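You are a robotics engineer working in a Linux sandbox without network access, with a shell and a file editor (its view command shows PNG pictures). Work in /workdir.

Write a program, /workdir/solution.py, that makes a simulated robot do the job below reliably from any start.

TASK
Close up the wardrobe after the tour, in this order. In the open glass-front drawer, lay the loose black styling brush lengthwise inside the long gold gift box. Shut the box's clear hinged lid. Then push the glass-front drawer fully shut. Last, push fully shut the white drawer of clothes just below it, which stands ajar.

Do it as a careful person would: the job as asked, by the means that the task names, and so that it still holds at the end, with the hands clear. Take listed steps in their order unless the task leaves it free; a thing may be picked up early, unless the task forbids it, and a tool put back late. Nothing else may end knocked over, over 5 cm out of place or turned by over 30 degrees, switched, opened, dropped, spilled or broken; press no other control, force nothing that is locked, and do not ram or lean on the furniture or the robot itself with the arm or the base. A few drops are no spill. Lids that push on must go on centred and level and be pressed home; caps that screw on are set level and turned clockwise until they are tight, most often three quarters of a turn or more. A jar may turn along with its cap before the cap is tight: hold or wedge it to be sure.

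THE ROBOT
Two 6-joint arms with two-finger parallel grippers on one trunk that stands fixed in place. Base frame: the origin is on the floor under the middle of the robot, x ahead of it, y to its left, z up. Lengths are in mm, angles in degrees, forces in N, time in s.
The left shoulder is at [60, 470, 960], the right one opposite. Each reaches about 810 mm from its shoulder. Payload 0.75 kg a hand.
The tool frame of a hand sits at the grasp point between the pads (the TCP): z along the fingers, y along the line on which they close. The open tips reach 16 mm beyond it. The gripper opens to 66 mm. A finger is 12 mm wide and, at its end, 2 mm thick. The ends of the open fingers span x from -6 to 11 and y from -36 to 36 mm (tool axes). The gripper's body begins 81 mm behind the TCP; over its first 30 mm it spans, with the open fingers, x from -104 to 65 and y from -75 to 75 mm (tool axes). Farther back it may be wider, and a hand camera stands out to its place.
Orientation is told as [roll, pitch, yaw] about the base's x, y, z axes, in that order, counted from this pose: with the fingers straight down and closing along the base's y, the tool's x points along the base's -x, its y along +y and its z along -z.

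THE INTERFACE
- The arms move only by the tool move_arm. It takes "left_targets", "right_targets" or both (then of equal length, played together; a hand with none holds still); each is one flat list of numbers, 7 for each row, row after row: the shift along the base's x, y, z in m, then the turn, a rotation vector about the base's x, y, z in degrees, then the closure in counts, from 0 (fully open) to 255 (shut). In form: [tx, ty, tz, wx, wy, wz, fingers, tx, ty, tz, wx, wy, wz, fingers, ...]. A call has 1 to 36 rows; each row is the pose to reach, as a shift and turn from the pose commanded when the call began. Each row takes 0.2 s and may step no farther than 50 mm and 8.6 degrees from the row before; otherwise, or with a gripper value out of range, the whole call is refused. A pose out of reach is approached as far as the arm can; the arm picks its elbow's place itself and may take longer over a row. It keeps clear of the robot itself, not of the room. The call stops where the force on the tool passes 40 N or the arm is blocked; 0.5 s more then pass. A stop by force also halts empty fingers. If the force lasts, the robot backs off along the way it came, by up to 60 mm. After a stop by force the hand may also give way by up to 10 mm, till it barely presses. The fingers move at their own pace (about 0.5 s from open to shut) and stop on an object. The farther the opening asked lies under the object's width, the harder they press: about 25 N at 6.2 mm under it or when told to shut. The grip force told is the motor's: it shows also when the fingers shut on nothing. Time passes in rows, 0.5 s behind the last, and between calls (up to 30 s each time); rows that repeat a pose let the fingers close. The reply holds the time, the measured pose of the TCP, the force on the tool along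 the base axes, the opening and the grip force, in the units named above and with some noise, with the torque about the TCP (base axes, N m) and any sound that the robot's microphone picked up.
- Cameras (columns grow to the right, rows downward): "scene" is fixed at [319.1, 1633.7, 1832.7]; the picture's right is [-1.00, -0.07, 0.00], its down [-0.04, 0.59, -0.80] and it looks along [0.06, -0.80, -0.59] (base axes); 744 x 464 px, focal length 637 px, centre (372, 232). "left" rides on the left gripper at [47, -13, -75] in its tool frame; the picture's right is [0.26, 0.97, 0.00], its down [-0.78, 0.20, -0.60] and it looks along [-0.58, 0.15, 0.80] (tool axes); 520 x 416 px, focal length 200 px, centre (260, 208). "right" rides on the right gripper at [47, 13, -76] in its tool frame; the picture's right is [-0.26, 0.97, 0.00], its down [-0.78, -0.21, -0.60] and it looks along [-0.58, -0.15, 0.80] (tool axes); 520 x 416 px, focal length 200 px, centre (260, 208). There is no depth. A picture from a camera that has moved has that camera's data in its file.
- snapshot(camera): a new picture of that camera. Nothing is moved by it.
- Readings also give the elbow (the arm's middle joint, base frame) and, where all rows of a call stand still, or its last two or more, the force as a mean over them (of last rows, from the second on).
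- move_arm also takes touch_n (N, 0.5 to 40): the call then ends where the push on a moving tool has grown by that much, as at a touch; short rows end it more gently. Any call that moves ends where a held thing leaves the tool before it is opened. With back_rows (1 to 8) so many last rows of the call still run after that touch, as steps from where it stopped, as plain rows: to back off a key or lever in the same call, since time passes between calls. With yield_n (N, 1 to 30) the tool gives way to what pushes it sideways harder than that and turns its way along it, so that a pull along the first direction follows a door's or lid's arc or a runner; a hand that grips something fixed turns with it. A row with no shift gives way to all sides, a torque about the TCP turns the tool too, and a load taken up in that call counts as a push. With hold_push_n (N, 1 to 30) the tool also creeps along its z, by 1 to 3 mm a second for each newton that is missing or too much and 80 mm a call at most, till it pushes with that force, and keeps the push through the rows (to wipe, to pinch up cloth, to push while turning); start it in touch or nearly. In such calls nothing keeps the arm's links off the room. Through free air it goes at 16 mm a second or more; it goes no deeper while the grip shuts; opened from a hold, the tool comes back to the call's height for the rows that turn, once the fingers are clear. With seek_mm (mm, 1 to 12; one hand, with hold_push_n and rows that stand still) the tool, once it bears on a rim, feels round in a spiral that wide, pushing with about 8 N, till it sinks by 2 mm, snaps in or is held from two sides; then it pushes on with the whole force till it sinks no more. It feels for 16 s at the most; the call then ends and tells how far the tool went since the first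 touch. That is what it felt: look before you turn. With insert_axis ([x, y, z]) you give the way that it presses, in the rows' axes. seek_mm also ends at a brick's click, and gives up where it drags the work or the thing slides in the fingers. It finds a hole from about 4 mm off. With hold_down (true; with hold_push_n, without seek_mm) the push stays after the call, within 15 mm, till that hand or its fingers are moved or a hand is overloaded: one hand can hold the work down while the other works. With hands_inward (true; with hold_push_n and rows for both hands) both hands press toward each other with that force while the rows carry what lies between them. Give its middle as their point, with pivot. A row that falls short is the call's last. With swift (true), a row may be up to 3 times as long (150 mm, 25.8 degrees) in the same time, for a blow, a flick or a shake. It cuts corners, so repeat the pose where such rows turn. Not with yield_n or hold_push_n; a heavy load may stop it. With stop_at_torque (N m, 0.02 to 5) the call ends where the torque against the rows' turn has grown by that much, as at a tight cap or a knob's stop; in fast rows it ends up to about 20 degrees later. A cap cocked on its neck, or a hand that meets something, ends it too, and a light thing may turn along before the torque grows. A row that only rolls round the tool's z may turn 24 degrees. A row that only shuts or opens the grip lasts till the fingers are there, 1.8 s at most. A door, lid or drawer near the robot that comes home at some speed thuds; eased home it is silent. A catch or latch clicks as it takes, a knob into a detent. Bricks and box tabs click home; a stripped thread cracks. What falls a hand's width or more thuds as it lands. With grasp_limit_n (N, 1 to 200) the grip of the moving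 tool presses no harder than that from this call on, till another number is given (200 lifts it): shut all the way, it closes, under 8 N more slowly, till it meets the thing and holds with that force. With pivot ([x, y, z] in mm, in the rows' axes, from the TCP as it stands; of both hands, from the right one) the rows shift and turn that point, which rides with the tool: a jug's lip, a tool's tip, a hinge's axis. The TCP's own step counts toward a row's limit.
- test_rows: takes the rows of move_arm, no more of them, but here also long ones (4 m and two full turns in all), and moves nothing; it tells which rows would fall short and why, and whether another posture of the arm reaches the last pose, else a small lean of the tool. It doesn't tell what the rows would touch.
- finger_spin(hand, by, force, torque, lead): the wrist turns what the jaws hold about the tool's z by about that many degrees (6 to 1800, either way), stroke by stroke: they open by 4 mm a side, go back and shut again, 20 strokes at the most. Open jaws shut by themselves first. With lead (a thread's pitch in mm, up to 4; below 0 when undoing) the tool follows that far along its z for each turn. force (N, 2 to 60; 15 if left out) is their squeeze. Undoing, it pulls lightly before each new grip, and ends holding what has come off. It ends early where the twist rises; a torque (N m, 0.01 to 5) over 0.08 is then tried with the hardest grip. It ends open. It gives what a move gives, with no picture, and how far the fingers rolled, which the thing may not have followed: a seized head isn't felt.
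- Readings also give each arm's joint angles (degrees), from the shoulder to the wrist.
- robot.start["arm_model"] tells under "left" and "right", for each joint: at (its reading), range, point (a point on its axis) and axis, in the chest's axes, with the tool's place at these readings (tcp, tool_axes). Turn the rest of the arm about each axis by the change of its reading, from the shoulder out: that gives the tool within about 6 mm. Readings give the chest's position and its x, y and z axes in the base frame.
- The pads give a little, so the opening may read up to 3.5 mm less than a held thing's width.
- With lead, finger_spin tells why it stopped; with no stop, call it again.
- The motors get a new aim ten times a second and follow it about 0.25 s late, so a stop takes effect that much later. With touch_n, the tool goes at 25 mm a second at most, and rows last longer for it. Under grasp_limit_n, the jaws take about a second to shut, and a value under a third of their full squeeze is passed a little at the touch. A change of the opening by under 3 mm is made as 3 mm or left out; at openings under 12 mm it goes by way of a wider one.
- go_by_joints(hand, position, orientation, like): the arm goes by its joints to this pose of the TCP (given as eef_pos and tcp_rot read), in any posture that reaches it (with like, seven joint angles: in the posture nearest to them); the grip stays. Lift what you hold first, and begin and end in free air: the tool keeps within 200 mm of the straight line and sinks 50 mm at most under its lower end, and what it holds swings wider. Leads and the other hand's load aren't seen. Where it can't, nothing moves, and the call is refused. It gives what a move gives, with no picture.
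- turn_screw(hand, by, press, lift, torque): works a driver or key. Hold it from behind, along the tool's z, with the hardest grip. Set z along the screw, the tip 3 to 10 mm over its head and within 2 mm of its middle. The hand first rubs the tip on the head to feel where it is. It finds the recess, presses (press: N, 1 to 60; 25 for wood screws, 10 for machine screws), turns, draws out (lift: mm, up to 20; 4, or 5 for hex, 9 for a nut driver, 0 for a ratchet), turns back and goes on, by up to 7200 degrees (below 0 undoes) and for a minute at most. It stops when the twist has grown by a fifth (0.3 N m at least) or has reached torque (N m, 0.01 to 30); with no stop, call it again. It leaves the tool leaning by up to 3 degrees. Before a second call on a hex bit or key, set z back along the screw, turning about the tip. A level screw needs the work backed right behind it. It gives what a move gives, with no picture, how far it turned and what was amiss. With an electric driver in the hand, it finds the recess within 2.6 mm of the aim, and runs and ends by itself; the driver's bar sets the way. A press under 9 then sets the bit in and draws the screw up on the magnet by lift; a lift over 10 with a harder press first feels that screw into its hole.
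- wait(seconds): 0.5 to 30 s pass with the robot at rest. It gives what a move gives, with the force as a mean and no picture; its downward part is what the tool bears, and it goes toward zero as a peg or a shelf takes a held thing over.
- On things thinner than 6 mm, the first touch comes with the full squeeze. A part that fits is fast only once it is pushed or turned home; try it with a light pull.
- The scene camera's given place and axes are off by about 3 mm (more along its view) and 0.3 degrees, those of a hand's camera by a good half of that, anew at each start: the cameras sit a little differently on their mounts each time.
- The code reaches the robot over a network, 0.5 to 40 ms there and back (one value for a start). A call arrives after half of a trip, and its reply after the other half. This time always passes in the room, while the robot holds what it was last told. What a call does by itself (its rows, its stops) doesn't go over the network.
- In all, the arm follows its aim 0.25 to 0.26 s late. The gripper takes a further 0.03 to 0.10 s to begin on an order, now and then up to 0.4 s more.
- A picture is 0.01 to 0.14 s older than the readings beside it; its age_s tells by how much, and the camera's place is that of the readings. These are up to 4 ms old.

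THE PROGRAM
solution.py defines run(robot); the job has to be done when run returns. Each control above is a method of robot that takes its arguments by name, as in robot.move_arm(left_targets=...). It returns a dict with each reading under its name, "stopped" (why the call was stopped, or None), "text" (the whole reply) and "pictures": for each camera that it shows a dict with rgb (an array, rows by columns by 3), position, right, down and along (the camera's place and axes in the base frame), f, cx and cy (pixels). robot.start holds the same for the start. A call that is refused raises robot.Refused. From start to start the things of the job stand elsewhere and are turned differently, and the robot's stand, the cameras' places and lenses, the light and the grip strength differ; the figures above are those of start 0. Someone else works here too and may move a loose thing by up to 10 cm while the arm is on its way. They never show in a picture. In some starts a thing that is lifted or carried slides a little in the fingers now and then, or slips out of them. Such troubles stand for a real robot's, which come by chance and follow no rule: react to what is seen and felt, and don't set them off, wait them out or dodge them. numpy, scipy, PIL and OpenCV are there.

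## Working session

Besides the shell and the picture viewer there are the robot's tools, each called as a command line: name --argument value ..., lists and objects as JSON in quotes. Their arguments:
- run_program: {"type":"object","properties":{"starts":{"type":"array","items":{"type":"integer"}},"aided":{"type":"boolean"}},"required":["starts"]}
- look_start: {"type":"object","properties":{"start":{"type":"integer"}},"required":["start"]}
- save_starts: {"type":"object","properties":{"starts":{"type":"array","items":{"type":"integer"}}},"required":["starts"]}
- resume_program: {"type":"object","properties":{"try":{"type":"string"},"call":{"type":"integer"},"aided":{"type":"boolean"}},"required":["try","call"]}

Start 0 reads:
time: 0.0
left_eef_pos: [290.6, 420.7, 1111.7]
left_tcp_rot: [0.0, 0.3, 0.1]
left_contact_force: [-0.5, 0.9, -0.3]
left_torque: [-0.08, -0.02, 0.0]
left_width: 66.0
left_gripper_force: 0.1
left_joint angles: [12.0, -22.3, 0.0, 102.4, 0.0, 100.2, 12.1]
left_elbow: [3.2, 482.1, 1260.0]
right_eef_pos: [354.3, 0.2, 984.9]
right_tcp_rot: [-0.9, 0.5, 0.1]
right_contact_force: [2.7, 3.6, 2.5]
right_torque: [-0.13, 0.1, -0.01]
right_width: 66.0
right_gripper_force: 0.0
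right_joint angles: [58.0, 50.4, 0.0, 24.3, 0.0, 106.4, 57.9]
right_elbow: [202.9, -242.0, 1105.1]
chest position: [0.0, -0.0, 960.1]
chest axes: [[1.0, 0.0, 0.0], [0.0, 1.0, 0.0], [0.0, 0.0, 1.0]]
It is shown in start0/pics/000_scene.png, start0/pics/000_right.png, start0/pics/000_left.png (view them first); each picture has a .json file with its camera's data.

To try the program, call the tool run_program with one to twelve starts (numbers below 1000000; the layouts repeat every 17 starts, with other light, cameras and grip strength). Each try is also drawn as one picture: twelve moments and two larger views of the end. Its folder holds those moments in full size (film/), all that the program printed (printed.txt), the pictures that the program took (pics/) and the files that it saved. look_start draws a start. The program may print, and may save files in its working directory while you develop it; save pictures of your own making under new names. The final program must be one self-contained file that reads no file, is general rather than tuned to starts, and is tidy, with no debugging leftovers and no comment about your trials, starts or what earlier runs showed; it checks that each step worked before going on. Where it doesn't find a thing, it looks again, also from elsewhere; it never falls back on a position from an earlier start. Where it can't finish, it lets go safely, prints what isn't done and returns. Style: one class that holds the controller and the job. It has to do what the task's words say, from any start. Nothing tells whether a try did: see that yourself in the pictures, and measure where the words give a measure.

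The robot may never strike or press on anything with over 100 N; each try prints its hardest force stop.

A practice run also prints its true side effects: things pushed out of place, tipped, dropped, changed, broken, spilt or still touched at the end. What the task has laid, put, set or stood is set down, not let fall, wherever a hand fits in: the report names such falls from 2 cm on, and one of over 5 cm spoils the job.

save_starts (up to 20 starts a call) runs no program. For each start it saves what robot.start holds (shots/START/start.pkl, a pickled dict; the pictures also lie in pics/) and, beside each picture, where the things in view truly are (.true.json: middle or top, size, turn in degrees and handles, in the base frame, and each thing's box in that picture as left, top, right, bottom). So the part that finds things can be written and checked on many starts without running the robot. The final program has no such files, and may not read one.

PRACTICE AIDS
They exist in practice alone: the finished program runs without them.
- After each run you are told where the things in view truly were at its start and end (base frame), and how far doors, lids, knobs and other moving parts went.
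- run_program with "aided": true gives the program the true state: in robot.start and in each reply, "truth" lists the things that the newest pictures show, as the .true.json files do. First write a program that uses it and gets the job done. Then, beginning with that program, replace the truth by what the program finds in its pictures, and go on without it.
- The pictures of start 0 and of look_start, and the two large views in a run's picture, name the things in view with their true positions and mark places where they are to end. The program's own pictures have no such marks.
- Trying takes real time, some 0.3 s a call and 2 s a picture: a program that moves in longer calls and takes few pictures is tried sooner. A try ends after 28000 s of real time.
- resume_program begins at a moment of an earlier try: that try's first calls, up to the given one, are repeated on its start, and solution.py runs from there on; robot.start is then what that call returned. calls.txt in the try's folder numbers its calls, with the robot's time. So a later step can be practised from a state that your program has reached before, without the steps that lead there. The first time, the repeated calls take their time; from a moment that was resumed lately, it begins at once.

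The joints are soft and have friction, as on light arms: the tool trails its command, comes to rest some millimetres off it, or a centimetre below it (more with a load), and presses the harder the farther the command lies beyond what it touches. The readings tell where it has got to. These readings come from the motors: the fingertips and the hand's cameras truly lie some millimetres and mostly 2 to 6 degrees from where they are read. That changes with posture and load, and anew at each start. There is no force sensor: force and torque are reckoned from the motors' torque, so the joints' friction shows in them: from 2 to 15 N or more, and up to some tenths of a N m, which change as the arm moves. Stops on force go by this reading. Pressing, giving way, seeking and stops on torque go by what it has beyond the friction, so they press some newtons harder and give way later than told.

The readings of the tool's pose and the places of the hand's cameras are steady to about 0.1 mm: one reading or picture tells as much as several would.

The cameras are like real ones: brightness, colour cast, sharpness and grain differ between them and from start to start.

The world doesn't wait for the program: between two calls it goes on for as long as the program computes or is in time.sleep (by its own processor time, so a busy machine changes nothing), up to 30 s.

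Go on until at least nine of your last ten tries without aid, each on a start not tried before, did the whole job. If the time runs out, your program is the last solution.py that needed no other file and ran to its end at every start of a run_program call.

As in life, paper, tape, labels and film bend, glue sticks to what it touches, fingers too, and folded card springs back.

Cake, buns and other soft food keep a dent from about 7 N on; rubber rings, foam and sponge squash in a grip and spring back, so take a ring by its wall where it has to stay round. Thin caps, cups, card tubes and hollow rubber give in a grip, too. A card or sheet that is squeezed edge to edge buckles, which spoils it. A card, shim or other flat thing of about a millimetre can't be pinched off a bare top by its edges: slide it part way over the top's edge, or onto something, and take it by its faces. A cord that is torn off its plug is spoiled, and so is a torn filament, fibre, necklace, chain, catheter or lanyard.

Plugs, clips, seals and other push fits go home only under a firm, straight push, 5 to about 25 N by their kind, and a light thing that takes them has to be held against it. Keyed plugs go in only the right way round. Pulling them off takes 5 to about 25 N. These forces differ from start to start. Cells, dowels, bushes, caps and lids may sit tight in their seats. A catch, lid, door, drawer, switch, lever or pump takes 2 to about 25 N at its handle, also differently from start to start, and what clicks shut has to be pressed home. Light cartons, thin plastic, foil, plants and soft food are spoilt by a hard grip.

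```bash
cd /workdir; ls -laR . | head -50; cat start0/pics/*.json; nproc; free -g; python3 -c "import cv2, scipy, numpy; print(cv2.__version__, scipy.__version__, numpy.__version__)"
```

```text
.:
total 16
drwxr-xr-x  4 agent agent 4096 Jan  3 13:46 .
drwxr-xr-x 22 root  root  4096 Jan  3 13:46 ..
drwxr-xr-x  2 agent agent 4096 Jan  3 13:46 pics
drwxr-xr-x  3 agent agent 4096 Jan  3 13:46 start0

./pics:
total 8
drwxr-xr-x 2 agent agent 4096 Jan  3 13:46 .
drwxr-xr-x 4 agent agent 4096 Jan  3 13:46 ..

./start0:
total 12
drwxr-xr-x 3 agent agent 4096 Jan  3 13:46 .
drwxr-xr-x 4 agent agent 4096 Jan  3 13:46 ..
drwxr-xr-x 2 agent agent 4096 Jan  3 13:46 pics

./start0/pics:
total 1112
drwxr-xr-x 2 agent agent   4096 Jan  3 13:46 .
drwxr-xr-x 3 agent agent   4096 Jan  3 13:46 ..
-rw-r--r-- 1 agent agent    196 Jan  1  1970 000_left.json
-rw-r--r-- 1 agent agent 277225 Jan  1  1970 000_left.png
-rw-r--r-- 1 agent agent    196 Jan  1  1970 000_right.json
-rw-r--r-- 1 agent agent 314427 Jan  1  1970 000_right.png
-rw-r--r-- 1 agent agent    198 Jan  1  1970 000_scene.json
-rw-r--r-- 1 agent agent 523784 Jan  1  1970 000_scene.png
{"position": [243.0, 408.6, 1186.7], "right": [-0.2577, 0.9662, 0.0014], "down": [0.7781, 0.2067, 0.5932], "along": [0.5728, 0.1539, -0.8051], "f": 200.1, "cx": 260.0, "cy": 208.0, "age_s": 0.036}{"position": [308.4, 13.7, 1060.2], "right": [0.2542, 0.967, -0.0176], "down": [0.7816, -0.1947, 0.5927], "along": [0.5697, -0.1645, -0.8052], "f": 200.1, "cx": 260.0, "cy": 208.0, "age_s": 0.038}{"position": [319.1, 1633.7, 1832.7], "right": [-0.9975, -0.0712, 0.0], "down": [-0.0423, 0.5927, -0.8043], "along": [0.0573, -0.8023, -0.5942], "f": 637.4, "cx": 372.0, "cy": 232.0, "age_s": 0.093}2
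               total        used        free      shared  buff/cache   available
Mem:               3           0           3           0           0           3
Swap:              0           0           0
4.12.0 1.16.1 2.3.5
```

View /workdir/start0/pics/000_scene.png

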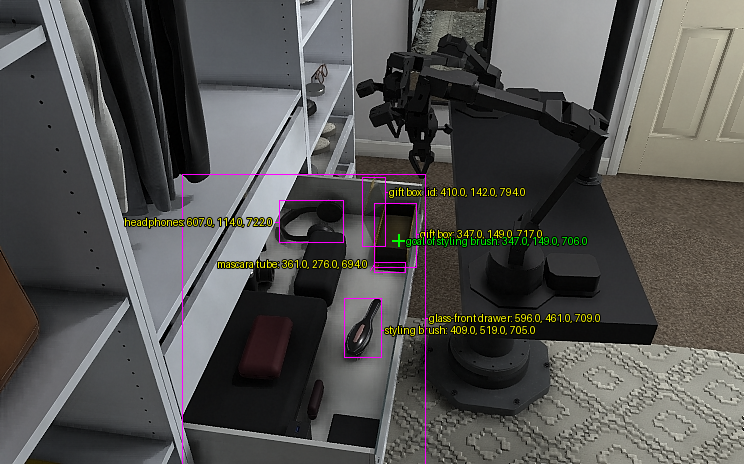

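View /workdir/start0/pics/000_right.png

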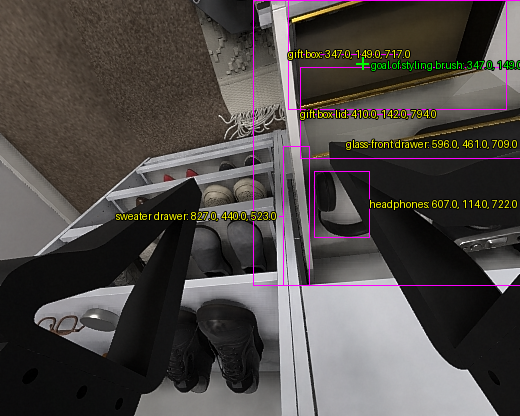

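View /workdir/start0/pics/000_left.png

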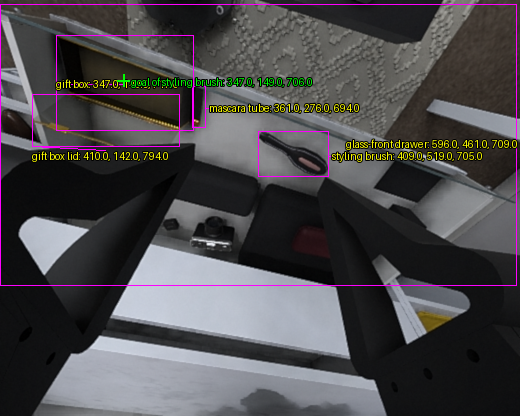

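save_starts --starts '[0,1,2,3,4,5,6,7,8,9,10,11,12,13,14,15,16]'

```text
shots/0: start.pkl, pics/000_scene.true.json, pics/000_right.true.json, pics/000_left.true.json
shots/1: start.pkl, pics/000_scene.true.json, pics/000_right.true.json, pics/000_left.true.json
shots/2: start.pkl, pics/000_scene.true.json, pics/000_right.true.json, pics/000_left.true.json
shots/3: start.pkl, pics/000_scene.true.json, pics/000_right.true.json, pics/000_left.true.json
shots/4: start.pkl, pics/000_scene.true.json, pics/000_right.true.json, pics/000_left.true.json
shots/5: start.pkl, pics/000_scene.true.json, pics/000_right.true.json, pics/000_left.true.json
shots/6: start.pkl, pics/000_scene.true.json, pics/000_right.true.json, pics/000_left.true.json
shots/7: start.pkl, pics/000_scene.true.json, pics/000_right.true.json, pics/000_left.true.json
shots/8: start.pkl, pics/000_scene.true.json, pics/000_right.true.json, pics/000_left.true.json
shots/9: start.pkl, pics/000_scene.true.json, pics/000_right.true.json, pics/000_left.true.json
shots/10: start.pkl, pics/000_scene.true.json, pics/000_right.true.json, pics/000_left.true.json
shots/11: start.pkl, pics/000_scene.true.json, pics/000_right.true.json, pics/000_left.true.json
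shots/12: start.pkl, pics/000_scene.true.json, pics/000_right.true.json, pics/000_left.true.json
shots/13: start.pkl, pics/000_scene.true.json, pics/000_right.true.json, pics/000_left.true.json
shots/14: start.pkl, pics/000_scene.true.json, pics/000_right.true.json, pics/000_left.true.json
shots/15: start.pkl, pics/000_scene.true.json, pics/000_right.true.json, pics/000_left.true.json
shots/16: start.pkl, pics/000_scene.true.json, pics/000_right.true.json, pics/000_left.true.json
```

```bash
cd /workdir; ls -R shots/0; cat shots/0/pics/*.true.json; python3 -c "
import pickle
d=pickle.load(open('shots/0/start.pkl','rb'))
for k,v in d.items():
    if k=='pictures':
        for c,p in v.items(): print(c,{a:(b if a!='rgb' else b.shape) for a,b in p.items()})
    else: print(k,':',v)
"
```

```text
shots/0:
pics
start.pkl

shots/0/pics:
000_left.json
000_left.png
000_left.true.json
000_right.json
000_right.png
000_right.true.json
000_scene.json
000_scene.png
000_scene.true.json
{"time_s": 0.0, "things": [{"name": "styling brush", "centre": [409.0, 519.0, 705.0], "size": [198.0, 58.0, 38.0], "yaw": -105.0, "tilt": 0, "foot_top_z": [686.0, 724.0], "box": [258, 131, 328, 176]}, {"name": "gift box", "centre": [347.0, 149.0, 717.0], "size": [218.0, 94.0, 62.0], "yaw": -95.0, "tilt": 0, "foot_top_z": [686.0, 748.0], "box": [56, 35, 193, 130]}, {"name": "gift box lid", "centre": [410.0, 142.0, 794.0], "handles": [[420.0, 72.0, 837.0]], "moves": "turns", "axis": [0.09, 1.0, 0.0], "pivot": [394.0, 145.0, 749.0], "now": 110.0, "shut_open": [0.0, 130.0], "box": [32, 94, 179, 146]}, {"name": "glass-front drawer", "centre": [596.0, 461.0, 709.0], "handles": [[313.0, 487.0, 826.0]], "moves": "slides", "axis": [-1.0, 0.09, 0.0], "now": 360.0, "shut_open": [0.0, 420.0], "box": [0, 4, 516, 285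]}, {"name": "sweater drawer", "centre": [827.0, 440.0, 523.0], "handles": [[587.0, 462.0, 632.0]], "moves": "slides", "axis": [-1.0, 0.09, 0.0], "now": 90.0, "shut_open": [0.0, 420.0]}, {"name": "headphones", "centre": [607.0, 114.0, 722.0], "size": [165.0, 183.0, 73.0], "yaw": -95.0, "tilt": 0, "foot_top_z": [686.0, 759.0], "handles": [[692.0, 106.0, 703.0]]}, {"name": "mascara tube", "centre": [361.0, 276.0, 694.0], "size": [17.0, 85.0, 17.0], "yaw": -94.0, "tilt": 0, "foot_top_z": [686.0, 703.0], "box": [192, 86, 205, 127]}]}{"time_s": 0.0, "things": [{"name": "styling brush", "centre": [409.0, 519.0, 705.0], "size": [198.0, 58.0, 38.0], "yaw": -105.0, "tilt": 0, "foot_top_z": [686.0, 724.0]}, {"name": "gift box", "centre": [347.0, 149.0, 717.0], "size": [218.0, 94.0, 62.0], "yaw": -95.0, "tilt": 0, "foot_top_z": [686.0, 748.0], "box": [288, 0, 506, 109]}, {"name": "gift box lid", "centre": [410.0, 142.0, 794.0], "handles": [[420.0, 72.0, 837.0]], "moves": "turns", "axis": [0.09, 1.0, 0.0], "pivot": [394.0, 145.0, 749.0], "now": 110.0, "shut_open": [0.0, 130.0], "box": [300, 67, 520, 158]}, {"name": "glass-front drawer", "centre": [596.0, 461.0, 709.0], "handles": [[313.0, 487.0, 826.0]], "moves": "slides", "axis": [-1.0, 0.09, 0.0], "now": 360.0, "shut_open": [0.0, 420.0], "box": [253, 0, 520, 285]}, {"name": "sweater drawer", "centre": [827.0, 440.0, 523.0], "handles": [[587.0, 462.0, 632.0]], "moves": "slides", "axis": [-1.0, 0.09, 0.0], "now": 90.0, "shut_open": [0.0, 420.0], "box": [283, 146, 309, 285]}, {"name": "headphones", "centre": [607.0, 114.0, 722.0], "size": [165.0, 183.0, 73.0], "yaw": -95.0, "tilt": 0, "foot_top_z": [686.0, 759.0], "handles": [[692.0, 106.0, 703.0]], "box": [314, 171, 369, 237]}, {"name": "mascara tube", "centre": [361.0, 276.0, 694.0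], "size": [17.0, 85.0, 17.0], "yaw": -94.0, "tilt": 0, "foot_top_z": [686.0, 703.0]}]}{"time_s": 0.0, "things": [{"name": "styling brush", "centre": [409.0, 519.0, 705.0], "size": [198.0, 58.0, 38.0], "yaw": -105.0, "tilt": 0, "foot_top_z": [686.0, 724.0], "box": [344, 298, 381, 357]}, {"name": "gift box", "centre": [347.0, 149.0, 717.0], "size": [218.0, 94.0, 62.0], "yaw": -95.0, "tilt": 0, "foot_top_z": [686.0, 748.0], "box": [374, 203, 416, 267]}, {"name": "gift box lid", "centre": [410.0, 142.0, 794.0], "handles": [[420.0, 72.0, 837.0]], "moves": "turns", "axis": [0.09, 1.0, 0.0], "pivot": [394.0, 145.0, 749.0], "now": 110.0, "shut_open": [0.0, 130.0], "box": [362, 177, 385, 246]}, {"name": "glass-front drawer", "centre": [596.0, 461.0, 709.0], "handles": [[313.0, 487.0, 826.0]], "moves": "slides", "axis": [-1.0, 0.09, 0.0], "now": 360.0, "shut_open": [0.0, 420.0], "box": [182, 174, 425, 464]}, {"name": "sweater drawer", "centre": [827.0, 440.0, 523.0], "handles": [[587.0, 462.0, 632.0]], "moves": "slides", "axis": [-1.0, 0.09, 0.0], "now": 90.0, "shut_open": [0.0, 420.0]}, {"name": "headphones", "centre": [607.0, 114.0, 722.0], "size": [165.0, 183.0, 73.0], "yaw": -95.0, "tilt": 0, "foot_top_z": [686.0, 759.0], "handles": [[692.0, 106.0, 703.0]], "box": [279, 200, 343, 242]}, {"name": "mascara tube", "centre": [361.0, 276.0, 694.0], "size": [17.0, 85.0, 17.0], "yaw": -94.0, "tilt": 0, "foot_top_z": [686.0, 703.0], "box": [374, 262, 405, 272]}]}stopped : None
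text : time: 0.0
left_eef_pos: [290.6, 420.7, 1111.7]
left_tcp_rot: [0.0, 0.3, 0.1]
left_contact_force: [-0.5, 0.9, -0.3]
left_torque: [-0.08, -0.02, 0.0]
left_width: 66.0
left_gripper_force: 0.1
left_joint angles: [12.0, -22.3, 0.0, 102.4, 0.0, 100.2, 12.1]
left_elbow: [3.2, 482.1, 1260.0]
right_eef_pos: [354.3, 0.2, 984.9]
right_tcp_rot: [-0.9, 0.5, 0.1]
right_contact_force: [2.7, 3.6, 2.5]
right_torque: [-0.13, 0.1, -0.01]
right_width: 66.0
right_gripper_force: 0.0
right_joint angles: [58.0, 50.4, 0.0, 24.3, 0.0, 106.4, 57.9]
right_elbow: [202.9, -242.0, 1105.1]
chest position: [0.0, -0.0, 960.1]
chest axes: [[1.0, 0.0, 0.0], [0.0, 1.0, 0.0], [0.0, 0.0, 1.0]]
time : 0.0
left_eef_pos : [290.6, 420.7, 1111.7]
left_tcp_rot : [0.0, 0.3, 0.1]
left_contact_force : [-0.5, 0.9, -0.3]
left_torque : [-0.08, -0.02, 0.0]
left_width : 66.0
left_gripper_force : 0.1
left_joint angles : [12.0, -22.3, 0.0, 102.4, 0.0, 100.2, 12.1]
left_elbow : [3.2, 482.1, 1260.0]
right_eef_pos : [354.3, 0.2, 984.9]
right_tcp_rot : [-0.9, 0.5, 0.1]
right_contact_force : [2.7, 3.6, 2.5]
right_torque : [-0.13, 0.1, -0.01]
right_width : 66.0
right_gripper_force : 0.0
right_joint angles : [58.0, 50.4, 0.0, 24.3, 0.0, 106.4, 57.9]
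right_elbow : [202.9, -242.0, 1105.1]
chest position : [0.0, -0.0, 960.1]
chest axes : [[1.0, 0.0, 0.0], [0.0, 1.0, 0.0], [0.0, 0.0, 1.0]]
scene {'position': array([ 319.1, 1633.7, 1832.7]), 'right': array([-0.9975, -0.0712,  0.    ]), 'down': array([-0.0423,  0.5927, -0.8043]), 'along': array([ 0.0573, -0.8023, -0.5942]), 'f': 637.4, 'cx': 372.0, 'cy': 232.0, 'age_s': 0.093, 'rgb': (464, 744, 3)}
right {'position': array([ 308.4,   13.7, 1060.2]), 'right': array([ 0.2542,  0.967 , -0.0176]), 'down': array([ 0.7816, -0.1947,  0.5927]), 'along': array([ 0.5697, -0.1645, -0.8052]), 'f': 200.1, 'cx': 260.0, 'cy': 208.0, 'age_s': 0.038, 'rgb': (416, 520, 3)}
left {'position': array([ 243. ,  408.6, 1186.7]), 'right': array([-0.2577,  0.9662,  0.0014]), 'down': array([0.7781, 0.2067, 0.5932]), 'along': array([ 0.5728,  0.1539, -0.8051]), 'f': 200.1, 'cx': 260.0, 'cy': 208.0, 'age_s': 0.036, 'rgb': (416, 520, 3)}
arm_model : {'left': {'at': [12.04, -22.31, 0.0, 102.43, 0.05, 100.21, 12.07], 'range': [[-175.0, 175.0], [-104.0, 70.0], [0.0, 0.0], [2.0, 178.0], [-175.0, 175.0], [-105.0, 126.0], [-175.0, 175.0]], 'point': [[60.0, 470.0, -48.0], [60.0, 470.0, 0.0], [60.0, 470.0, 0.0], [2.5, 482.3, 300.2], [195.2, 441.2, 334.4], [291.6, 420.6, 351.6], [291.0, 420.6, 246.9]], 'axis': [[0.0, 0.0, -1.0], [0.2086, 0.978, 0.0], [0.0, 0.0, 0.0], [0.2086, 0.978, 0.0], [-0.9635, 0.2055, -0.1715], [0.2088, 0.978, -0.0008], [0.0058, -0.0004, 1.0]], 'slides': [False, False, False, False, False, False, False], 'tcp': [290.5, 420.7, 151.9], 'tool_axes': [[-1.0, -0.0012, 0.005], [-0.0012, 1.0, 0.0004], [-0.0051, 0.0004, -1.0]]}, 'right': {'at': [57.97, 50.38, 0.0, 24.31, 0.01, 106.39, 57.86], 'range': [[-175.0, 175.0], [-104.0, 70.0], [0.0, 0.0], [2.0, 178.0], [-175.0, 175.0], [-105.0, 126.0], [-175.0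, 175.0]], 'point': [[60.0, -470.0, -48.1], [60.0, -470.0, 0.0], [60.0, -470.0, 0.0], [202.7, -241.9, 145.4], [305.0, -78.4, 198.2], [356.2, 3.4, 224.6], [355.1, 1.7, 119.9]], 'axis': [[0.0, 0.0, 1.0], [-0.8478, 0.5304, 0.0], [0.0, 0.0, 0.0], [-0.8478, 0.5304, 0.0], [0.5116, 0.8177, 0.2639], [-0.8478, 0.5303, 0.0002], [-0.0102, -0.0159, -0.9998]], 'slides': [False, False, False, False, False, False, False], 'tcp': [354.2, 0.2, 24.9], 'tool_axes': [[-1.0, -0.0011, 0.0095], [-0.0012, 0.9999, -0.0159], [-0.0094, -0.0159, -0.9998]]}}
```

```bash
cd /workdir; cat > summ.py <<'E'
import json,pickle,sys
for s in map(int,sys.argv[1:]):
    d=pickle.load(open(f'shots/{s}/start.pkl','rb'))
    T={}
    for c in ['scene','left','right']:
        for t in json.load(open(f'shots/{s}/pics/000_{c}.true.json'))['things']: T[t['name']]=t
    print('==',s,'L',d['left_eef_pos'],d['left_tcp_rot'],'R',d['right_eef_pos'],d['right_tcp_rot'],'cam',d['pictures']['scene']['position'],d['pictures']['scene']['along'],d['pictures']['scene']['f'],d['pictures']['left']['f'], d['chest position'])
    for n,t in T.items():
        print('   ',n,{k:v for k,v in t.items() if k not in('name','box','moves','tilt','shut_open')})
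E
python3 summ.py $(seq 0 16)
```

```text
== 0 L [290.6, 420.7, 1111.7] [0.0, 0.3, 0.1] R [354.3, 0.2, 984.9] [-0.9, 0.5, 0.1] cam [ 319.1 1633.7 1832.7] [ 0.0573 -0.8023 -0.5942] 637.4 200.1 [0.0, -0.0, 960.1]
    styling brush {'centre': [409.0, 519.0, 705.0], 'size': [198.0, 58.0, 38.0], 'yaw': -105.0, 'foot_top_z': [686.0, 724.0]}
    gift box {'centre': [347.0, 149.0, 717.0], 'size': [218.0, 94.0, 62.0], 'yaw': -95.0, 'foot_top_z': [686.0, 748.0]}
    gift box lid {'centre': [410.0, 142.0, 794.0], 'handles': [[420.0, 72.0, 837.0]], 'axis': [0.09, 1.0, 0.0], 'pivot': [394.0, 145.0, 749.0], 'now': 110.0}
    glass-front drawer {'centre': [596.0, 461.0, 709.0], 'handles': [[313.0, 487.0, 826.0]], 'axis': [-1.0, 0.09, 0.0], 'now': 360.0}
    sweater drawer {'centre': [827.0, 440.0, 523.0], 'handles': [[587.0, 462.0, 632.0]], 'axis': [-1.0, 0.09, 0.0], 'now': 90.0}
    headphones {'centre': [607.0, 114.0, 722.0], 'size': [165.0, 183.0, 73.0], 'yaw': -95.0, 'foot_top_z': [686.0, 759.0], 'handles': [[692.0, 106.0, 703.0]]}
    mascara tube {'centre': [361.0, 276.0, 694.0], 'size': [17.0, 85.0, 17.0], 'yaw': -94.0, 'foot_top_z': [686.0, 703.0]}
== 1 L [351.6, 227.6, 1078.1] [0.5, 0.4, 0.0] R [288.2, -36.4, 1070.2] [-0.9, 0.4, 0.2] cam [ 414.9  873.7 1362. ] [-0.0731 -0.8221 -0.5647] 573.8 200.1 [-0.1, 0.0, 960.0]
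    styling brush {'centre': [316.0, 295.0, 705.0], 'size': [198.0, 58.0, 38.0], 'yaw': -104.0, 'foot_top_z': [686.0, 724.0]}
    gift box {'centre': [340.0, -89.0, 717.0], 'size': [218.0, 94.0, 62.0], 'yaw': -85.0, 'foot_top_z': [686.0, 748.0]}
    gift box lid {'centre': [403.0, -84.0, 794.0], 'handles': [[426.0, -151.0, 837.0]], 'axis': [-0.09, 1.0, 0.0], 'pivot': [387.0, -84.0, 749.0], 'now': 110.0}
    glass-front drawer {'centre': [529.0, 263.0, 709.0], 'handles': [[246.0, 238.0, 826.0]], 'axis': [-1.0, -0.09, 0.0], 'now': 360.0}
    rolled socks {'centre': [667.0, 437.0, 905.0], 'size': [84.0, 67.0, 50.0], 'yaw': -91.0, 'foot_top_z': [880.0, 930.0]}
    mascara tube {'centre': [331.0, 39.0, 694.0], 'size': [17.0, 85.0, 17.0], 'yaw': -84.0, 'foot_top_z': [686.0, 703.0]}
    battery case {'centre': [499.0, 125.0, 728.0], 'size': [240.0, 100.0, 85.0], 'yaw': -84.0, 'foot_top_z': [686.0, 771.0]}
    rolled belt {'centre': [703.0, 148.0, 899.0], 'size': [124.0, 86.0, 38.0], 'yaw': -85.0, 'foot_top_z': [879.0, 919.0]}
    microphone case {'centre': [513.0, 473.0, 781.0], 'size': [170.0, 90.0, 40.0], 'yaw': -81.0, 'foot_top_z': [761.0, 801.0]}
    headphones {'centre': [602.0, -76.0, 722.0], 'size': [165.0, 183.0, 73.0], 'yaw': -85.0, 'foot_top_z': [686.0, 759.0], 'handles': [[687.0, -69.0, 703.0]]}
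== 2 L [300.6, 188.0, 1111.0] [0.5, 0.4, -0.1] R [335.4, -114.2, 987.7] [-0.6, 0.4, 0.0] cam [ 315.7  802.9 1407.5] [ 0.0797 -0.8078 -0.5841] 637.4 200.1 [-0.1, 0.1, 960.0]
    styling brush {'centre': [335.0, 258.0, 705.0], 'size': [198.0, 58.0, 38.0], 'yaw': 132.0, 'foot_top_z': [686.0, 724.0]}
    gift box {'centre': [356.0, -124.0, 717.0], 'size': [218.0, 94.0, 62.0], 'yaw': -85.0, 'foot_top_z': [686.0, 748.0]}
    gift box lid {'centre': [419.0, -119.0, 794.0], 'handles': [[442.0, -186.0, 837.0]], 'axis': [-0.09, 1.0, 0.0], 'pivot': [402.0, -120.0, 749.0], 'now': 110.0}
    glass-front drawer {'centre': [544.0, 228.0, 709.0], 'handles': [[261.0, 202.0, 826.0]], 'axis': [-1.0, -0.09, 0.0], 'now': 360.0}
    mascara tube {'centre': [346.0, 3.0, 694.0], 'size': [17.0, 85.0, 17.0], 'yaw': -84.0, 'foot_top_z': [686.0, 703.0]}
    headphones {'centre': [618.0, -112.0, 722.0], 'size': [165.0, 183.0, 73.0], 'yaw': -85.0, 'foot_top_z': [686.0, 759.0], 'handles': [[703.0, -104.0, 703.0]]}
    battery case {'centre': [514.0, 90.0, 728.0], 'size': [240.0, 100.0, 85.0], 'yaw': -84.0, 'foot_top_z': [686.0, 771.0]}
== 3 L [312.7, 166.4, 1075.0] [0.4, 0.2, -0.2] R [268.3, -110.5, 1066.3] [-0.7, 0.3, 0.1] cam [ 388.4  914.7 1298. ] [-0.0248 -0.8673 -0.4972] 537.4 200.1 [-0.1, -0.1, 959.9]
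    styling brush {'centre': [359.0, 315.0, 705.0], 'size': [198.0, 58.0, 38.0], 'yaw': 109.0, 'foot_top_z': [686.0, 724.0]}
    gift box {'centre': [322.0, -130.0, 717.0], 'size': [218.0, 94.0, 62.0], 'yaw': -88.0, 'foot_top_z': [686.0, 748.0]}
    gift box lid {'centre': [385.0, -128.0, 794.0], 'handles': [[405.0, -197.0, 837.0]], 'axis': [-0.04, 1.0, 0.0], 'pivot': [369.0, -128.0, 749.0], 'now': 110.0}
    glass-front drawer {'centre': [528.0, 212.0, 709.0], 'handles': [[244.0, 201.0, 826.0]], 'axis': [-1.0, -0.04, 0.0], 'now': 360.0}
    mascara tube {'centre': [319.0, -2.0, 694.0], 'size': [17.0, 85.0, 17.0], 'yaw': -87.0, 'foot_top_z': [686.0, 703.0]}
    battery case {'centre': [491.0, 76.0, 728.0], 'size': [240.0, 100.0, 85.0], 'yaw': -87.0, 'foot_top_z': [686.0, 771.0]}
    rolled socks {'centre': [674.0, 378.0, 905.0], 'size': [84.0, 67.0, 50.0], 'yaw': -94.0, 'foot_top_z': [880.0, 930.0]}
    rolled belt {'centre': [696.0, 89.0, 899.0], 'size': [124.0, 86.0, 38.0], 'yaw': -88.0, 'foot_top_z': [879.0, 919.0]}
    microphone case {'centre': [522.0, 422.0, 781.0], 'size': [170.0, 90.0, 40.0], 'yaw': -84.0, 'foot_top_z': [761.0, 801.0]}
== 4 L [432.2, 352.8, 1020.9] [0.2, 0.7, 0.0] R [354.1, -3.6, 985.9] [-0.8, 0.4, 0.1] cam [ 420.2  906.7 1375.7] [-0.0391 -0.7861 -0.6168] 579.1 200.1 [-0.2, -0.1, 960.1]
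    styling brush {'centre': [372.0, 362.0, 705.0], 'size': [198.0, 58.0, 38.0], 'yaw': -79.0, 'foot_top_z': [686.0, 724.0]}
    gift box {'centre': [315.0, -35.0, 717.0], 'size': [218.0, 94.0, 62.0], 'yaw': -94.0, 'foot_top_z': [686.0, 748.0]}
    gift box lid {'centre': [378.0, -40.0, 794.0], 'handles': [[390.0, -110.0, 837.0]], 'axis': [0.06, 1.0, 0.0], 'pivot': [362.0, -38.0, 749.0], 'now': 110.0}
    glass-front drawer {'centre': [556.0, 284.0, 709.0], 'handles': [[272.0, 302.0, 826.0]], 'axis': [-1.0, 0.06, 0.0], 'now': 360.0}
    rolled socks {'centre': [726.0, 543.0, 905.0], 'size': [84.0, 67.0, 50.0], 'yaw': -107.0, 'foot_top_z': [880.0, 930.0]}
    mascara tube {'centre': [326.0, 92.0, 694.0], 'size': [17.0, 85.0, 17.0], 'yaw': -93.0, 'foot_top_z': [686.0, 703.0]}
    microphone case {'centre': [572.0, 493.0, 781.0], 'size': [170.0, 90.0, 40.0], 'yaw': -90.0, 'foot_top_z': [761.0, 801.0]}
    headphones {'centre': [576.0, -63.0, 722.0], 'size': [165.0, 183.0, 73.0], 'yaw': -94.0, 'foot_top_z': [686.0, 759.0], 'handles': [[661.0, -69.0, 703.0]]}
    battery case {'centre': [505.0, 152.0, 728.0], 'size': [240.0, 100.0, 85.0], 'yaw': -93.0, 'foot_top_z': [686.0, 771.0]}
    rolled belt {'centre': [710.0, 143.0, 899.0], 'size': [124.0, 86.0, 38.0], 'yaw': -94.0, 'foot_top_z': [879.0, 919.0]}
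    memory card case {'centre': [452.0, 571.0, 708.0], 'size': [85.0, 19.0, 44.0], 'yaw': -94.0, 'foot_top_z': [686.0, 730.0]}
    ring light case {'centre': [642.0, 493.0, 723.0], 'size': [420.0, 330.0, 75.0], 'yaw': -94.0, 'foot_top_z': [686.0, 761.0]}
    camera {'centre': [672.0, 176.0, 730.0], 'size': [128.0, 78.0, 88.0], 'yaw': -84.0, 'foot_top_z': [686.0, 774.0]}
    wristwatch {'centre': [777.0, -61.0, 885.0], 'size': [235.0, 40.0, 10.0], 'yaw': -4.0, 'foot_top_z': [880.0, 891.0]}
== 5 L [323.4, 146.0, 1059.6] [0.6, 0.4, 0.0] R [272.6, -99.9, 1062.2] [-0.6, 0.4, 0.0] cam [ 530.2 -695.6 1394.8] [-0.2673  0.77   -0.5794] 637.4 200.1 [0.1, 0.0, 959.9]
    styling brush {'centre': [375.0, 210.0, 705.0], 'size': [198.0, 58.0, 38.0], 'yaw': -89.0, 'foot_top_z': [686.0, 724.0]}
    gift box {'centre': [329.0, -141.0, 717.0], 'size': [218.0, 94.0, 62.0], 'yaw': -87.0, 'foot_top_z': [686.0, 748.0]}
    gift box lid {'centre': [392.0, -139.0, 794.0], 'handles': [[412.0, -207.0, 837.0]], 'axis': [-0.05, 1.0, 0.0], 'pivot': [376.0, -138.0, 749.0], 'now': 110.0}
    glass-front drawer {'centre': [533.0, 203.0, 709.0], 'handles': [[249.0, 190.0, 826.0]], 'axis': [-1.0, -0.05, 0.0], 'now': 360.0}
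    mascara tube {'centre': [325.0, -13.0, 694.0], 'size': [17.0, 85.0, 17.0], 'yaw': -86.0, 'foot_top_z': [686.0, 703.0]}
    battery case {'centre': [497.0, 66.0, 728.0], 'size': [240.0, 100.0, 85.0], 'yaw': -86.0, 'foot_top_z': [686.0, 771.0]}
    microphone case {'centre': [526.0, 413.0, 781.0], 'size': [170.0, 90.0, 40.0], 'yaw': -83.0, 'foot_top_z': [761.0, 801.0]}
    headphones {'centre': [591.0, -140.0, 722.0], 'size': [165.0, 183.0, 73.0], 'yaw': -87.0, 'foot_top_z': [686.0, 759.0], 'handles': [[676.0, -136.0, 703.0]]}
== 6 L [293.8, 198.4, 1111.6] [0.7, 0.5, 0.0] R [329.8, -128.1, 988.1] [-0.7, 0.5, 0.0] cam [ 420.1 1075.4 1648.9] [-0.0501 -0.7755 -0.6293] 637.4 200.1 [-0.0, 0.1, 960.1]
    styling brush {'centre': [353.0, 288.0, 705.0], 'size': [198.0, 58.0, 38.0], 'yaw': 67.0, 'foot_top_z': [686.0, 724.0]}
    gift box {'centre': [332.0, -125.0, 717.0], 'size': [218.0, 94.0, 62.0], 'yaw': -88.0, 'foot_top_z': [686.0, 748.0]}
    gift box lid {'centre': [395.0, -123.0, 794.0], 'handles': [[414.0, -191.0, 837.0]], 'axis': [-0.04, 1.0, 0.0], 'pivot': [379.0, -123.0, 749.0], 'now': 110.0}
    glass-front drawer {'centre': [538.0, 217.0, 709.0], 'handles': [[254.0, 206.0, 826.0]], 'axis': [-1.0, -0.04, 0.0], 'now': 360.0}
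    mascara tube {'centre': [329.0, 3.0, 694.0], 'size': [17.0, 85.0, 17.0], 'yaw': -87.0, 'foot_top_z': [686.0, 703.0]}
    headphones {'centre': [594.0, -126.0, 722.0], 'size': [165.0, 183.0, 73.0], 'yaw': -88.0, 'foot_top_z': [686.0, 759.0], 'handles': [[679.0, -123.0, 703.0]]}
    battery case {'centre': [501.0, 81.0, 728.0], 'size': [240.0, 100.0, 85.0], 'yaw': -87.0, 'foot_top_z': [686.0, 771.0]}
== 7 L [317.5, 272.4, 1116.5] [0.3, 0.5, -0.1] R [286.6, -46.9, 1066.5] [-0.6, 0.3, 0.1] cam [ 133.2  815.4 1403.1] [ 0.2555 -0.7478 -0.6127] 637.4 200.1 [0.1, -0.1, 959.9]
    styling brush {'centre': [298.0, 311.0, 705.0], 'size': [198.0, 58.0, 38.0], 'yaw': 121.0, 'foot_top_z': [686.0, 724.0]}
    gift box {'centre': [336.0, -88.0, 717.0], 'size': [218.0, 94.0, 62.0], 'yaw': -84.0, 'foot_top_z': [686.0, 748.0]}
    gift box lid {'centre': [399.0, -82.0, 794.0], 'handles': [[423.0, -149.0, 837.0]], 'axis': [-0.11, 0.99, 0.0], 'pivot': [382.0, -83.0, 749.0], 'now': 110.0}
    glass-front drawer {'centre': [516.0, 268.0, 709.0], 'handles': [[234.0, 236.0, 826.0]], 'axis': [-0.99, -0.11, 0.0], 'now': 360.0}
    mascara tube {'centre': [324.0, 39.0, 694.0], 'size': [17.0, 85.0, 17.0], 'yaw': -83.0, 'foot_top_z': [686.0, 703.0]}
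    battery case {'centre': [490.0, 129.0, 728.0], 'size': [240.0, 100.0, 85.0], 'yaw': -83.0, 'foot_top_z': [686.0, 771.0]}
    microphone case {'centre': [496.0, 477.0, 781.0], 'size': [170.0, 90.0, 40.0], 'yaw': -80.0, 'foot_top_z': [761.0, 801.0]}
    headphones {'centre': [598.0, -70.0, 722.0], 'size': [165.0, 183.0, 73.0], 'yaw': -84.0, 'foot_top_z': [686.0, 759.0], 'handles': [[682.0, -61.0, 703.0]]}
== 8 L [335.9, 248.5, 1060.1] [0.4, 0.6, 0.0] R [348.3, -62.4, 1014.0] [-0.8, 0.6, 0.1] cam [ 175.3  859.3 1307.2] [ 0.2044 -0.821  -0.5331] 582.2 200.1 [0.1, 0.1, 959.9]
    styling brush {'centre': [322.0, 278.0, 705.0], 'size': [198.0, 58.0, 38.0], 'yaw': -94.0, 'foot_top_z': [686.0, 724.0]}
    gift box {'centre': [326.0, -100.0, 717.0], 'size': [218.0, 94.0, 62.0], 'yaw': -87.0, 'foot_top_z': [686.0, 748.0]}
    gift box lid {'centre': [389.0, -98.0, 794.0], 'handles': [[409.0, -166.0, 837.0]], 'axis': [-0.04, 1.0, 0.0], 'pivot': [373.0, -98.0, 749.0], 'now': 110.0}
    glass-front drawer {'centre': [531.0, 243.0, 709.0], 'handles': [[247.0, 230.0, 826.0]], 'axis': [-1.0, -0.04, 0.0], 'now': 360.0}
    mascara tube {'centre': [323.0, 28.0, 694.0], 'size': [17.0, 85.0, 17.0], 'yaw': -86.0, 'foot_top_z': [686.0, 703.0]}
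    headphones {'centre': [589.0, -100.0, 722.0], 'size': [165.0, 183.0, 73.0], 'yaw': -87.0, 'foot_top_z': [686.0, 759.0], 'handles': [[674.0, -96.0, 703.0]]}
    battery case {'centre': [494.0, 106.0, 728.0], 'size': [240.0, 100.0, 85.0], 'yaw': -86.0, 'foot_top_z': [686.0, 771.0]}
    microphone case {'centre': [524.0, 453.0, 781.0], 'size': [170.0, 90.0, 40.0], 'yaw': -83.0, 'foot_top_z': [761.0, 801.0]}
    memory card case {'centre': [396.0, 517.0, 708.0], 'size': [85.0, 19.0, 44.0], 'yaw': -87.0, 'foot_top_z': [686.0, 730.0]}
== 9 L [402.3, 373.6, 1060.7] [0.3, 0.6, 0.0] R [348.2, -64.4, 1021.6] [-0.7, 0.5, 0.1] cam [ 221.1  816.5 1433.5] [ 0.1458 -0.6798 -0.7187] 637.4 200.1 [0.0, -0.1, 960.1]
    styling brush {'centre': [302.0, 313.0, 705.0], 'size': [198.0, 58.0, 38.0], 'yaw': 112.0, 'foot_top_z': [686.0, 724.0]}
    gift box {'centre': [330.0, -66.0, 717.0], 'size': [218.0, 94.0, 62.0], 'yaw': -84.0, 'foot_top_z': [686.0, 748.0]}
    gift box lid {'centre': [393.0, -61.0, 794.0], 'handles': [[417.0, -127.0, 837.0]], 'axis': [-0.11, 0.99, 0.0], 'pivot': [377.0, -61.0, 749.0], 'now': 110.0}
    glass-front drawer {'centre': [512.0, 289.0, 709.0], 'handles': [[230.0, 258.0, 826.0]], 'axis': [-0.99, -0.11, 0.0], 'now': 360.0}
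    rolled socks {'centre': [647.0, 464.0, 905.0], 'size': [84.0, 67.0, 50.0], 'yaw': -90.0, 'foot_top_z': [880.0, 930.0]}
    microphone case {'centre': [493.0, 498.0, 781.0], 'size': [170.0, 90.0, 40.0], 'yaw': -80.0, 'foot_top_z': [761.0, 801.0]}
    mascara tube {'centre': [319.0, 61.0, 694.0], 'size': [17.0, 85.0, 17.0], 'yaw': -83.0, 'foot_top_z': [686.0, 703.0]}
    headphones {'centre': [592.0, -50.0, 722.0], 'size': [165.0, 183.0, 73.0], 'yaw': -84.0, 'foot_top_z': [686.0, 759.0], 'handles': [[677.0, -40.0, 703.0]]}
    rolled belt {'centre': [688.0, 177.0, 899.0], 'size': [124.0, 86.0, 38.0], 'yaw': -84.0, 'foot_top_z': [879.0, 919.0]}
    battery case {'centre': [485.0, 150.0, 728.0], 'size': [240.0, 100.0, 85.0], 'yaw': -83.0, 'foot_top_z': [686.0, 771.0]}
    ring light case {'centre': [562.0, 510.0, 723.0], 'size': [420.0, 330.0, 75.0], 'yaw': -84.0, 'foot_top_z': [686.0, 761.0]}
    memory card case {'centre': [361.0, 554.0, 708.0], 'size': [85.0, 19.0, 44.0], 'yaw': -84.0, 'foot_top_z': [686.0, 730.0]}
== 10 L [303.6, 183.8, 1072.1] [0.6, 0.4, 0.0] R [341.0, -94.8, 1013.7] [-0.6, 0.4, 0.1] cam [ 437.7  808.9 1419.3] [-0.0928 -0.7806 -0.6181] 535.6 200.1 [-0.0, -0.1, 960.1]
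    styling brush {'centre': [340.0, 281.0, 705.0], 'size': [198.0, 58.0, 38.0], 'yaw': -112.0, 'foot_top_z': [686.0, 724.0]}
    gift box {'centre': [317.0, -89.0, 717.0], 'size': [218.0, 94.0, 62.0], 'yaw': -87.0, 'foot_top_z': [686.0, 748.0]}
    gift box lid {'centre': [381.0, -87.0, 794.0], 'handles': [[401.0, -155.0, 837.0]], 'axis': [-0.05, 1.0, 0.0], 'pivot': [364.0, -87.0, 749.0], 'now': 110.0}
    glass-front drawer {'centre': [519.0, 255.0, 709.0], 'handles': [[236.0, 240.0, 826.0]], 'axis': [-1.0, -0.05, 0.0], 'now': 360.0}
    mascara tube {'centre': [313.0, 38.0, 694.0], 'size': [17.0, 85.0, 17.0], 'yaw': -86.0, 'foot_top_z': [686.0, 703.0]}
    headphones {'centre': [580.0, -87.0, 722.0], 'size': [165.0, 183.0, 73.0], 'yaw': -87.0, 'foot_top_z': [686.0, 759.0], 'handles': [[665.0, -83.0, 703.0]]}
    battery case {'centre': [484.0, 118.0, 728.0], 'size': [240.0, 100.0, 85.0], 'yaw': -86.0, 'foot_top_z': [686.0, 771.0]}
    rolled socks {'centre': [670.0, 313.0, 905.0], 'size': [84.0, 67.0, 49.0], 'yaw': -86.0, 'foot_top_z': [880.0, 930.0]}
== 11 L [349.7, 230.2, 1047.2] [0.4, 0.5, -0.1] R [276.7, -85.5, 1060.8] [-0.7, 0.5, 0.0] cam [ 624.7 -606.2 1397. ] [-0.3318  0.6891 -0.6442] 583.7 200.1 [0.1, -0.0, 960.0]
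    styling brush {'centre': [367.0, 297.0, 705.0], 'size': [198.0, 58.0, 38.0], 'yaw': 92.0, 'foot_top_z': [686.0, 724.0]}
    gift box {'centre': [391.0, -131.0, 717.0], 'size': [218.0, 94.0, 62.0], 'yaw': -84.0, 'foot_top_z': [686.0, 748.0]}
    gift box lid {'centre': [455.0, -125.0, 793.0], 'handles': [[480.0, -192.0, 836.0]], 'axis': [-0.1, 0.99, 0.0], 'pivot': [438.0, -126.0, 749.0], 'now': 111.2}
    glass-front drawer {'centre': [537.0, 228.0, 709.0], 'handles': [[254.0, 194.0, 826.0]], 'axis': [-0.99, -0.12, 0.0], 'now': 360.0}
    microphone case {'centre': [514.0, 437.0, 781.0], 'size': [170.0, 90.0, 40.0], 'yaw': -79.0, 'foot_top_z': [761.0, 801.0]}
    mascara tube {'centre': [346.0, -2.0, 694.0], 'size': [17.0, 85.0, 17.0], 'yaw': -82.0, 'foot_top_z': [686.0, 703.0]}
    battery case {'centre': [511.0, 89.0, 728.0], 'size': [240.0, 100.0, 85.0], 'yaw': -82.0, 'foot_top_z': [686.0, 771.0]}
    memory card case {'centre': [382.0, 491.0, 708.0], 'size': [85.0, 19.0, 44.0], 'yaw': -83.0, 'foot_top_z': [686.0, 730.0]}
== 12 L [315.8, 160.5, 1042.1] [0.6, 0.5, -0.1] R [280.7, -73.2, 1051.2] [-0.8, 0.4, 0.0] cam [ 472.9  876.3 1298.5] [-0.1201 -0.8612 -0.4939] 556.7 200.1 [-0.1, -0.1, 960.0]
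    styling brush {'centre': [356.0, 277.0, 705.0], 'size': [198.0, 58.0, 38.0], 'yaw': 105.0, 'foot_top_z': [686.0, 724.0]}
    gift box {'centre': [325.0, -131.0, 717.0], 'size': [218.0, 94.0, 62.0], 'yaw': -88.0, 'foot_top_z': [686.0, 748.0]}
    gift box lid {'centre': [389.0, -129.0, 794.0], 'handles': [[408.0, -197.0, 837.0]], 'axis': [-0.04, 1.0, 0.0], 'pivot': [372.0, -129.0, 749.0], 'now': 110.0}
    glass-front drawer {'centre': [531.0, 212.0, 709.0], 'handles': [[247.0, 200.0, 826.0]], 'axis': [-1.0, -0.04, 0.0], 'now': 360.0}
    battery case {'centre': [494.0, 75.0, 728.0], 'size': [240.0, 100.0, 85.0], 'yaw': -87.0, 'foot_top_z': [686.0, 771.0]}
    mascara tube {'centre': [322.0, -3.0, 694.0], 'size': [17.0, 85.0, 17.0], 'yaw': -87.0, 'foot_top_z': [686.0, 703.0]}
    rolled socks {'centre': [677.0, 378.0, 905.0], 'size': [84.0, 67.0, 50.0], 'yaw': -94.0, 'foot_top_z': [880.0, 930.0]}
    rolled belt {'centre': [699.0, 88.0, 899.0], 'size': [124.0, 86.0, 38.0], 'yaw': -88.0, 'foot_top_z': [879.0, 919.0]}
    microphone case {'centre': [525.0, 421.0, 781.0], 'size': [170.0, 90.0, 40.0], 'yaw': -84.0, 'foot_top_z': [761.0, 801.0]}
    headphones {'centre': [588.0, -131.0, 722.0], 'size': [165.0, 183.0, 73.0], 'yaw': -88.0, 'foot_top_z': [686.0, 759.0], 'handles': [[673.0, -128.0, 703.0]]}
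== 13 L [317.9, 431.3, 1045.3] [0.2, 0.6, 0.0] R [290.2, 4.8, 1038.6] [-0.8, 0.4, 0.1] cam [ 483.5 1252.7 1639.8] [-0.0695 -0.7804 -0.6214] 637.4 200.1 [0.1, -0.1, 960.1]
    styling brush {'centre': [354.0, 492.0, 705.0], 'size': [198.0, 58.0, 38.0], 'yaw': 125.0, 'foot_top_z': [686.0, 724.0]}
    gift box {'centre': [313.0, 78.0, 717.0], 'size': [218.0, 94.0, 62.0], 'yaw': -92.0, 'foot_top_z': [686.0, 748.0]}
    gift box lid {'centre': [376.0, 74.0, 794.0], 'handles': [[390.0, 5.0, 837.0]], 'axis': [0.04, 1.0, 0.0], 'pivot': [360.0, 76.0, 749.0], 'now': 110.0}
    glass-front drawer {'centre': [545.0, 403.0, 709.0], 'handles': [[261.0, 413.0, 826.0]], 'axis': [-1.0, 0.04, 0.0], 'now': 360.0}
    microphone case {'centre': [555.0, 613.0, 781.0], 'size': [170.0, 90.0, 40.0], 'yaw': -88.0, 'foot_top_z': [761.0, 801.0]}
    mascara tube {'centre': [320.0, 205.0, 694.0], 'size': [17.0, 85.0, 17.0], 'yaw': -91.0, 'foot_top_z': [686.0, 703.0]}
    battery case {'centre': [498.0, 269.0, 728.0], 'size': [240.0, 100.0, 85.0], 'yaw': -91.0, 'foot_top_z': [686.0, 771.0]}
    headphones {'centre': [575.0, 56.0, 722.0], 'size': [165.0, 183.0, 73.0], 'yaw': -92.0, 'foot_top_z': [686.0, 759.0], 'handles': [[660.0, 53.0, 703.0]]}
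    memory card case {'centre': [433.0, 687.0, 708.0], 'size': [85.0, 19.0, 44.0], 'yaw': -92.0, 'foot_top_z': [686.0, 730.0]}
== 14 L [385.0, 164.0, 987.9] [0.5, 0.6, 0.0] R [260.5, -127.4, 1072.0] [-0.6, 0.3, 0.1] cam [ 319.   826.8 1290.8] [ 0.0325 -0.8772 -0.479 ] 585.2 200.1 [-0.0, -0.1, 960.0]
    styling brush {'centre': [337.0, 179.0, 705.0], 'size': [198.0, 58.0, 38.0], 'yaw': -102.0, 'foot_top_z': [686.0, 724.0]}
    gift box {'centre': [288.0, -149.0, 717.0], 'size': [218.0, 94.0, 62.0], 'yaw': -89.0, 'foot_top_z': [686.0, 748.0]}
    gift box lid {'centre': [351.0, -150.0, 794.0], 'handles': [[368.0, -218.0, 837.0]], 'axis': [-0.01, 1.0, 0.0], 'pivot': [335.0, -148.0, 749.0], 'now': 110.0}
    glass-front drawer {'centre': [504.0, 187.0, 709.0], 'handles': [[220.0, 184.0, 826.0]], 'axis': [-1.0, -0.01, 0.0], 'now': 360.0}
    battery case {'centre': [463.0, 51.0, 728.0], 'size': [240.0, 100.0, 85.0], 'yaw': -88.0, 'foot_top_z': [686.0, 771.0]}
    microphone case {'centre': [505.0, 397.0, 781.0], 'size': [170.0, 90.0, 40.0], 'yaw': -85.0, 'foot_top_z': [761.0, 801.0]}
    mascara tube {'centre': [289.0, -21.0, 694.0], 'size': [17.0, 85.0, 17.0], 'yaw': -88.0, 'foot_top_z': [686.0, 703.0]}
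    camera {'centre': [628.0, 88.0, 730.0], 'size': [128.0, 78.0, 88.0], 'yaw': -79.0, 'foot_top_z': [686.0, 774.0]}
    rolled socks {'centre': [766.0, 349.0, 905.0], 'size': [84.0, 67.0, 49.0], 'yaw': -67.0, 'foot_top_z': [880.0, 930.0]}
    ring light case {'centre': [575.0, 402.0, 723.0], 'size': [420.0, 330.0, 75.0], 'yaw': -89.0, 'foot_top_z': [686.0, 761.0]}
    memory card case {'centre': [379.0, 465.0, 708.0], 'size': [85.0, 19.0, 44.0], 'yaw': -89.0, 'foot_top_z': [686.0, 730.0]}
    rolled belt {'centre': [798.0, 59.0, 899.0], 'size': [124.0, 86.0, 38.0], 'yaw': -79.0, 'foot_top_z': [879.0, 919.0]}
    headphones {'centre': [550.0, -158.0, 722.0], 'size': [165.0, 183.0, 73.0], 'yaw': -89.0, 'foot_top_z': [686.0, 759.0], 'handles': [[635.0, -157.0, 703.0]]}
    sock drawer {'centre': [826.0, 190.0, 912.0], 'handles': [[585.0, 187.0, 1021.0]], 'axis': [-1.0, -0.01, 0.0], 'now': 0.0}
== 15 L [329.5, 258.0, 1056.9] [0.5, 0.4, -0.1] R [352.3, -37.6, 1017.8] [-0.7, 0.5, 0.1] cam [  91.   882.2 1313.2] [ 0.2955 -0.801  -0.5206] 531.6 200.1 [0.1, 0.1, 960.1]
    styling brush {'centre': [324.0, 340.0, 705.0], 'size': [198.0, 58.0, 38.0], 'yaw': -87.0, 'foot_top_z': [686.0, 724.0]}
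    gift box {'centre': [341.0, -52.0, 717.0], 'size': [218.0, 94.0, 62.0], 'yaw': -85.0, 'foot_top_z': [686.0, 748.0]}
    gift box lid {'centre': [405.0, -48.0, 794.0], 'handles': [[428.0, -115.0, 837.0]], 'axis': [-0.09, 1.0, 0.0], 'pivot': [388.0, -48.0, 749.0], 'now': 110.0}
    glass-front drawer {'centre': [529.0, 300.0, 709.0], 'handles': [[246.0, 274.0, 826.0]], 'axis': [-1.0, -0.09, 0.0], 'now': 360.0}
    mascara tube {'centre': [332.0, 75.0, 694.0], 'size': [17.0, 85.0, 17.0], 'yaw': -84.0, 'foot_top_z': [686.0, 703.0]}
    headphones {'centre': [604.0, -39.0, 722.0], 'size': [165.0, 183.0, 73.0], 'yaw': -85.0, 'foot_top_z': [686.0, 759.0], 'handles': [[689.0, -31.0, 703.0]]}
    battery case {'centre': [499.0, 162.0, 728.0], 'size': [240.0, 100.0, 85.0], 'yaw': -84.0, 'foot_top_z': [686.0, 771.0]}
    microphone case {'centre': [512.0, 510.0, 781.0], 'size': [170.0, 90.0, 40.0], 'yaw': -81.0, 'foot_top_z': [761.0, 801.0]}
== 16 L [360.1, 273.1, 1085.4] [0.5, 0.6, -0.1] R [283.0, -62.6, 1044.5] [-0.7, 0.4, 0.0] cam [ 418.  1221.9 1516.3] [-0.0222 -0.851  -0.5247] 637.4 200.1 [-0.1, -0.1, 960.1]
    styling brush {'centre': [367.0, 327.0, 705.0], 'size': [198.0, 58.0, 38.0], 'yaw': -108.0, 'foot_top_z': [686.0, 724.0]}
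    gift box {'centre': [373.0, -63.0, 717.0], 'size': [218.0, 94.0, 62.0], 'yaw': -84.0, 'foot_top_z': [686.0, 748.0]}
    gift box lid {'centre': [436.0, -58.0, 794.0], 'handles': [[460.0, -124.0, 837.0]], 'axis': [-0.1, 0.99, 0.0], 'pivot': [420.0, -58.0, 749.0], 'now': 110.0}
    glass-front drawer {'centre': [558.0, 291.0, 709.0], 'handles': [[275.0, 262.0, 826.0]], 'axis': [-0.99, -0.1, 0.0], 'now': 360.0}
    mascara tube {'centre': [363.0, 64.0, 694.0], 'size': [17.0, 85.0, 17.0], 'yaw': -83.0, 'foot_top_z': [686.0, 703.0]}
    battery case {'centre': [530.0, 153.0, 728.0], 'size': [240.0, 100.0, 85.0], 'yaw': -83.0, 'foot_top_z': [686.0, 771.0]}
    microphone case {'centre': [539.0, 500.0, 781.0], 'size': [170.0, 90.0, 40.0], 'yaw': -80.0, 'foot_top_z': [761.0, 801.0]}
```

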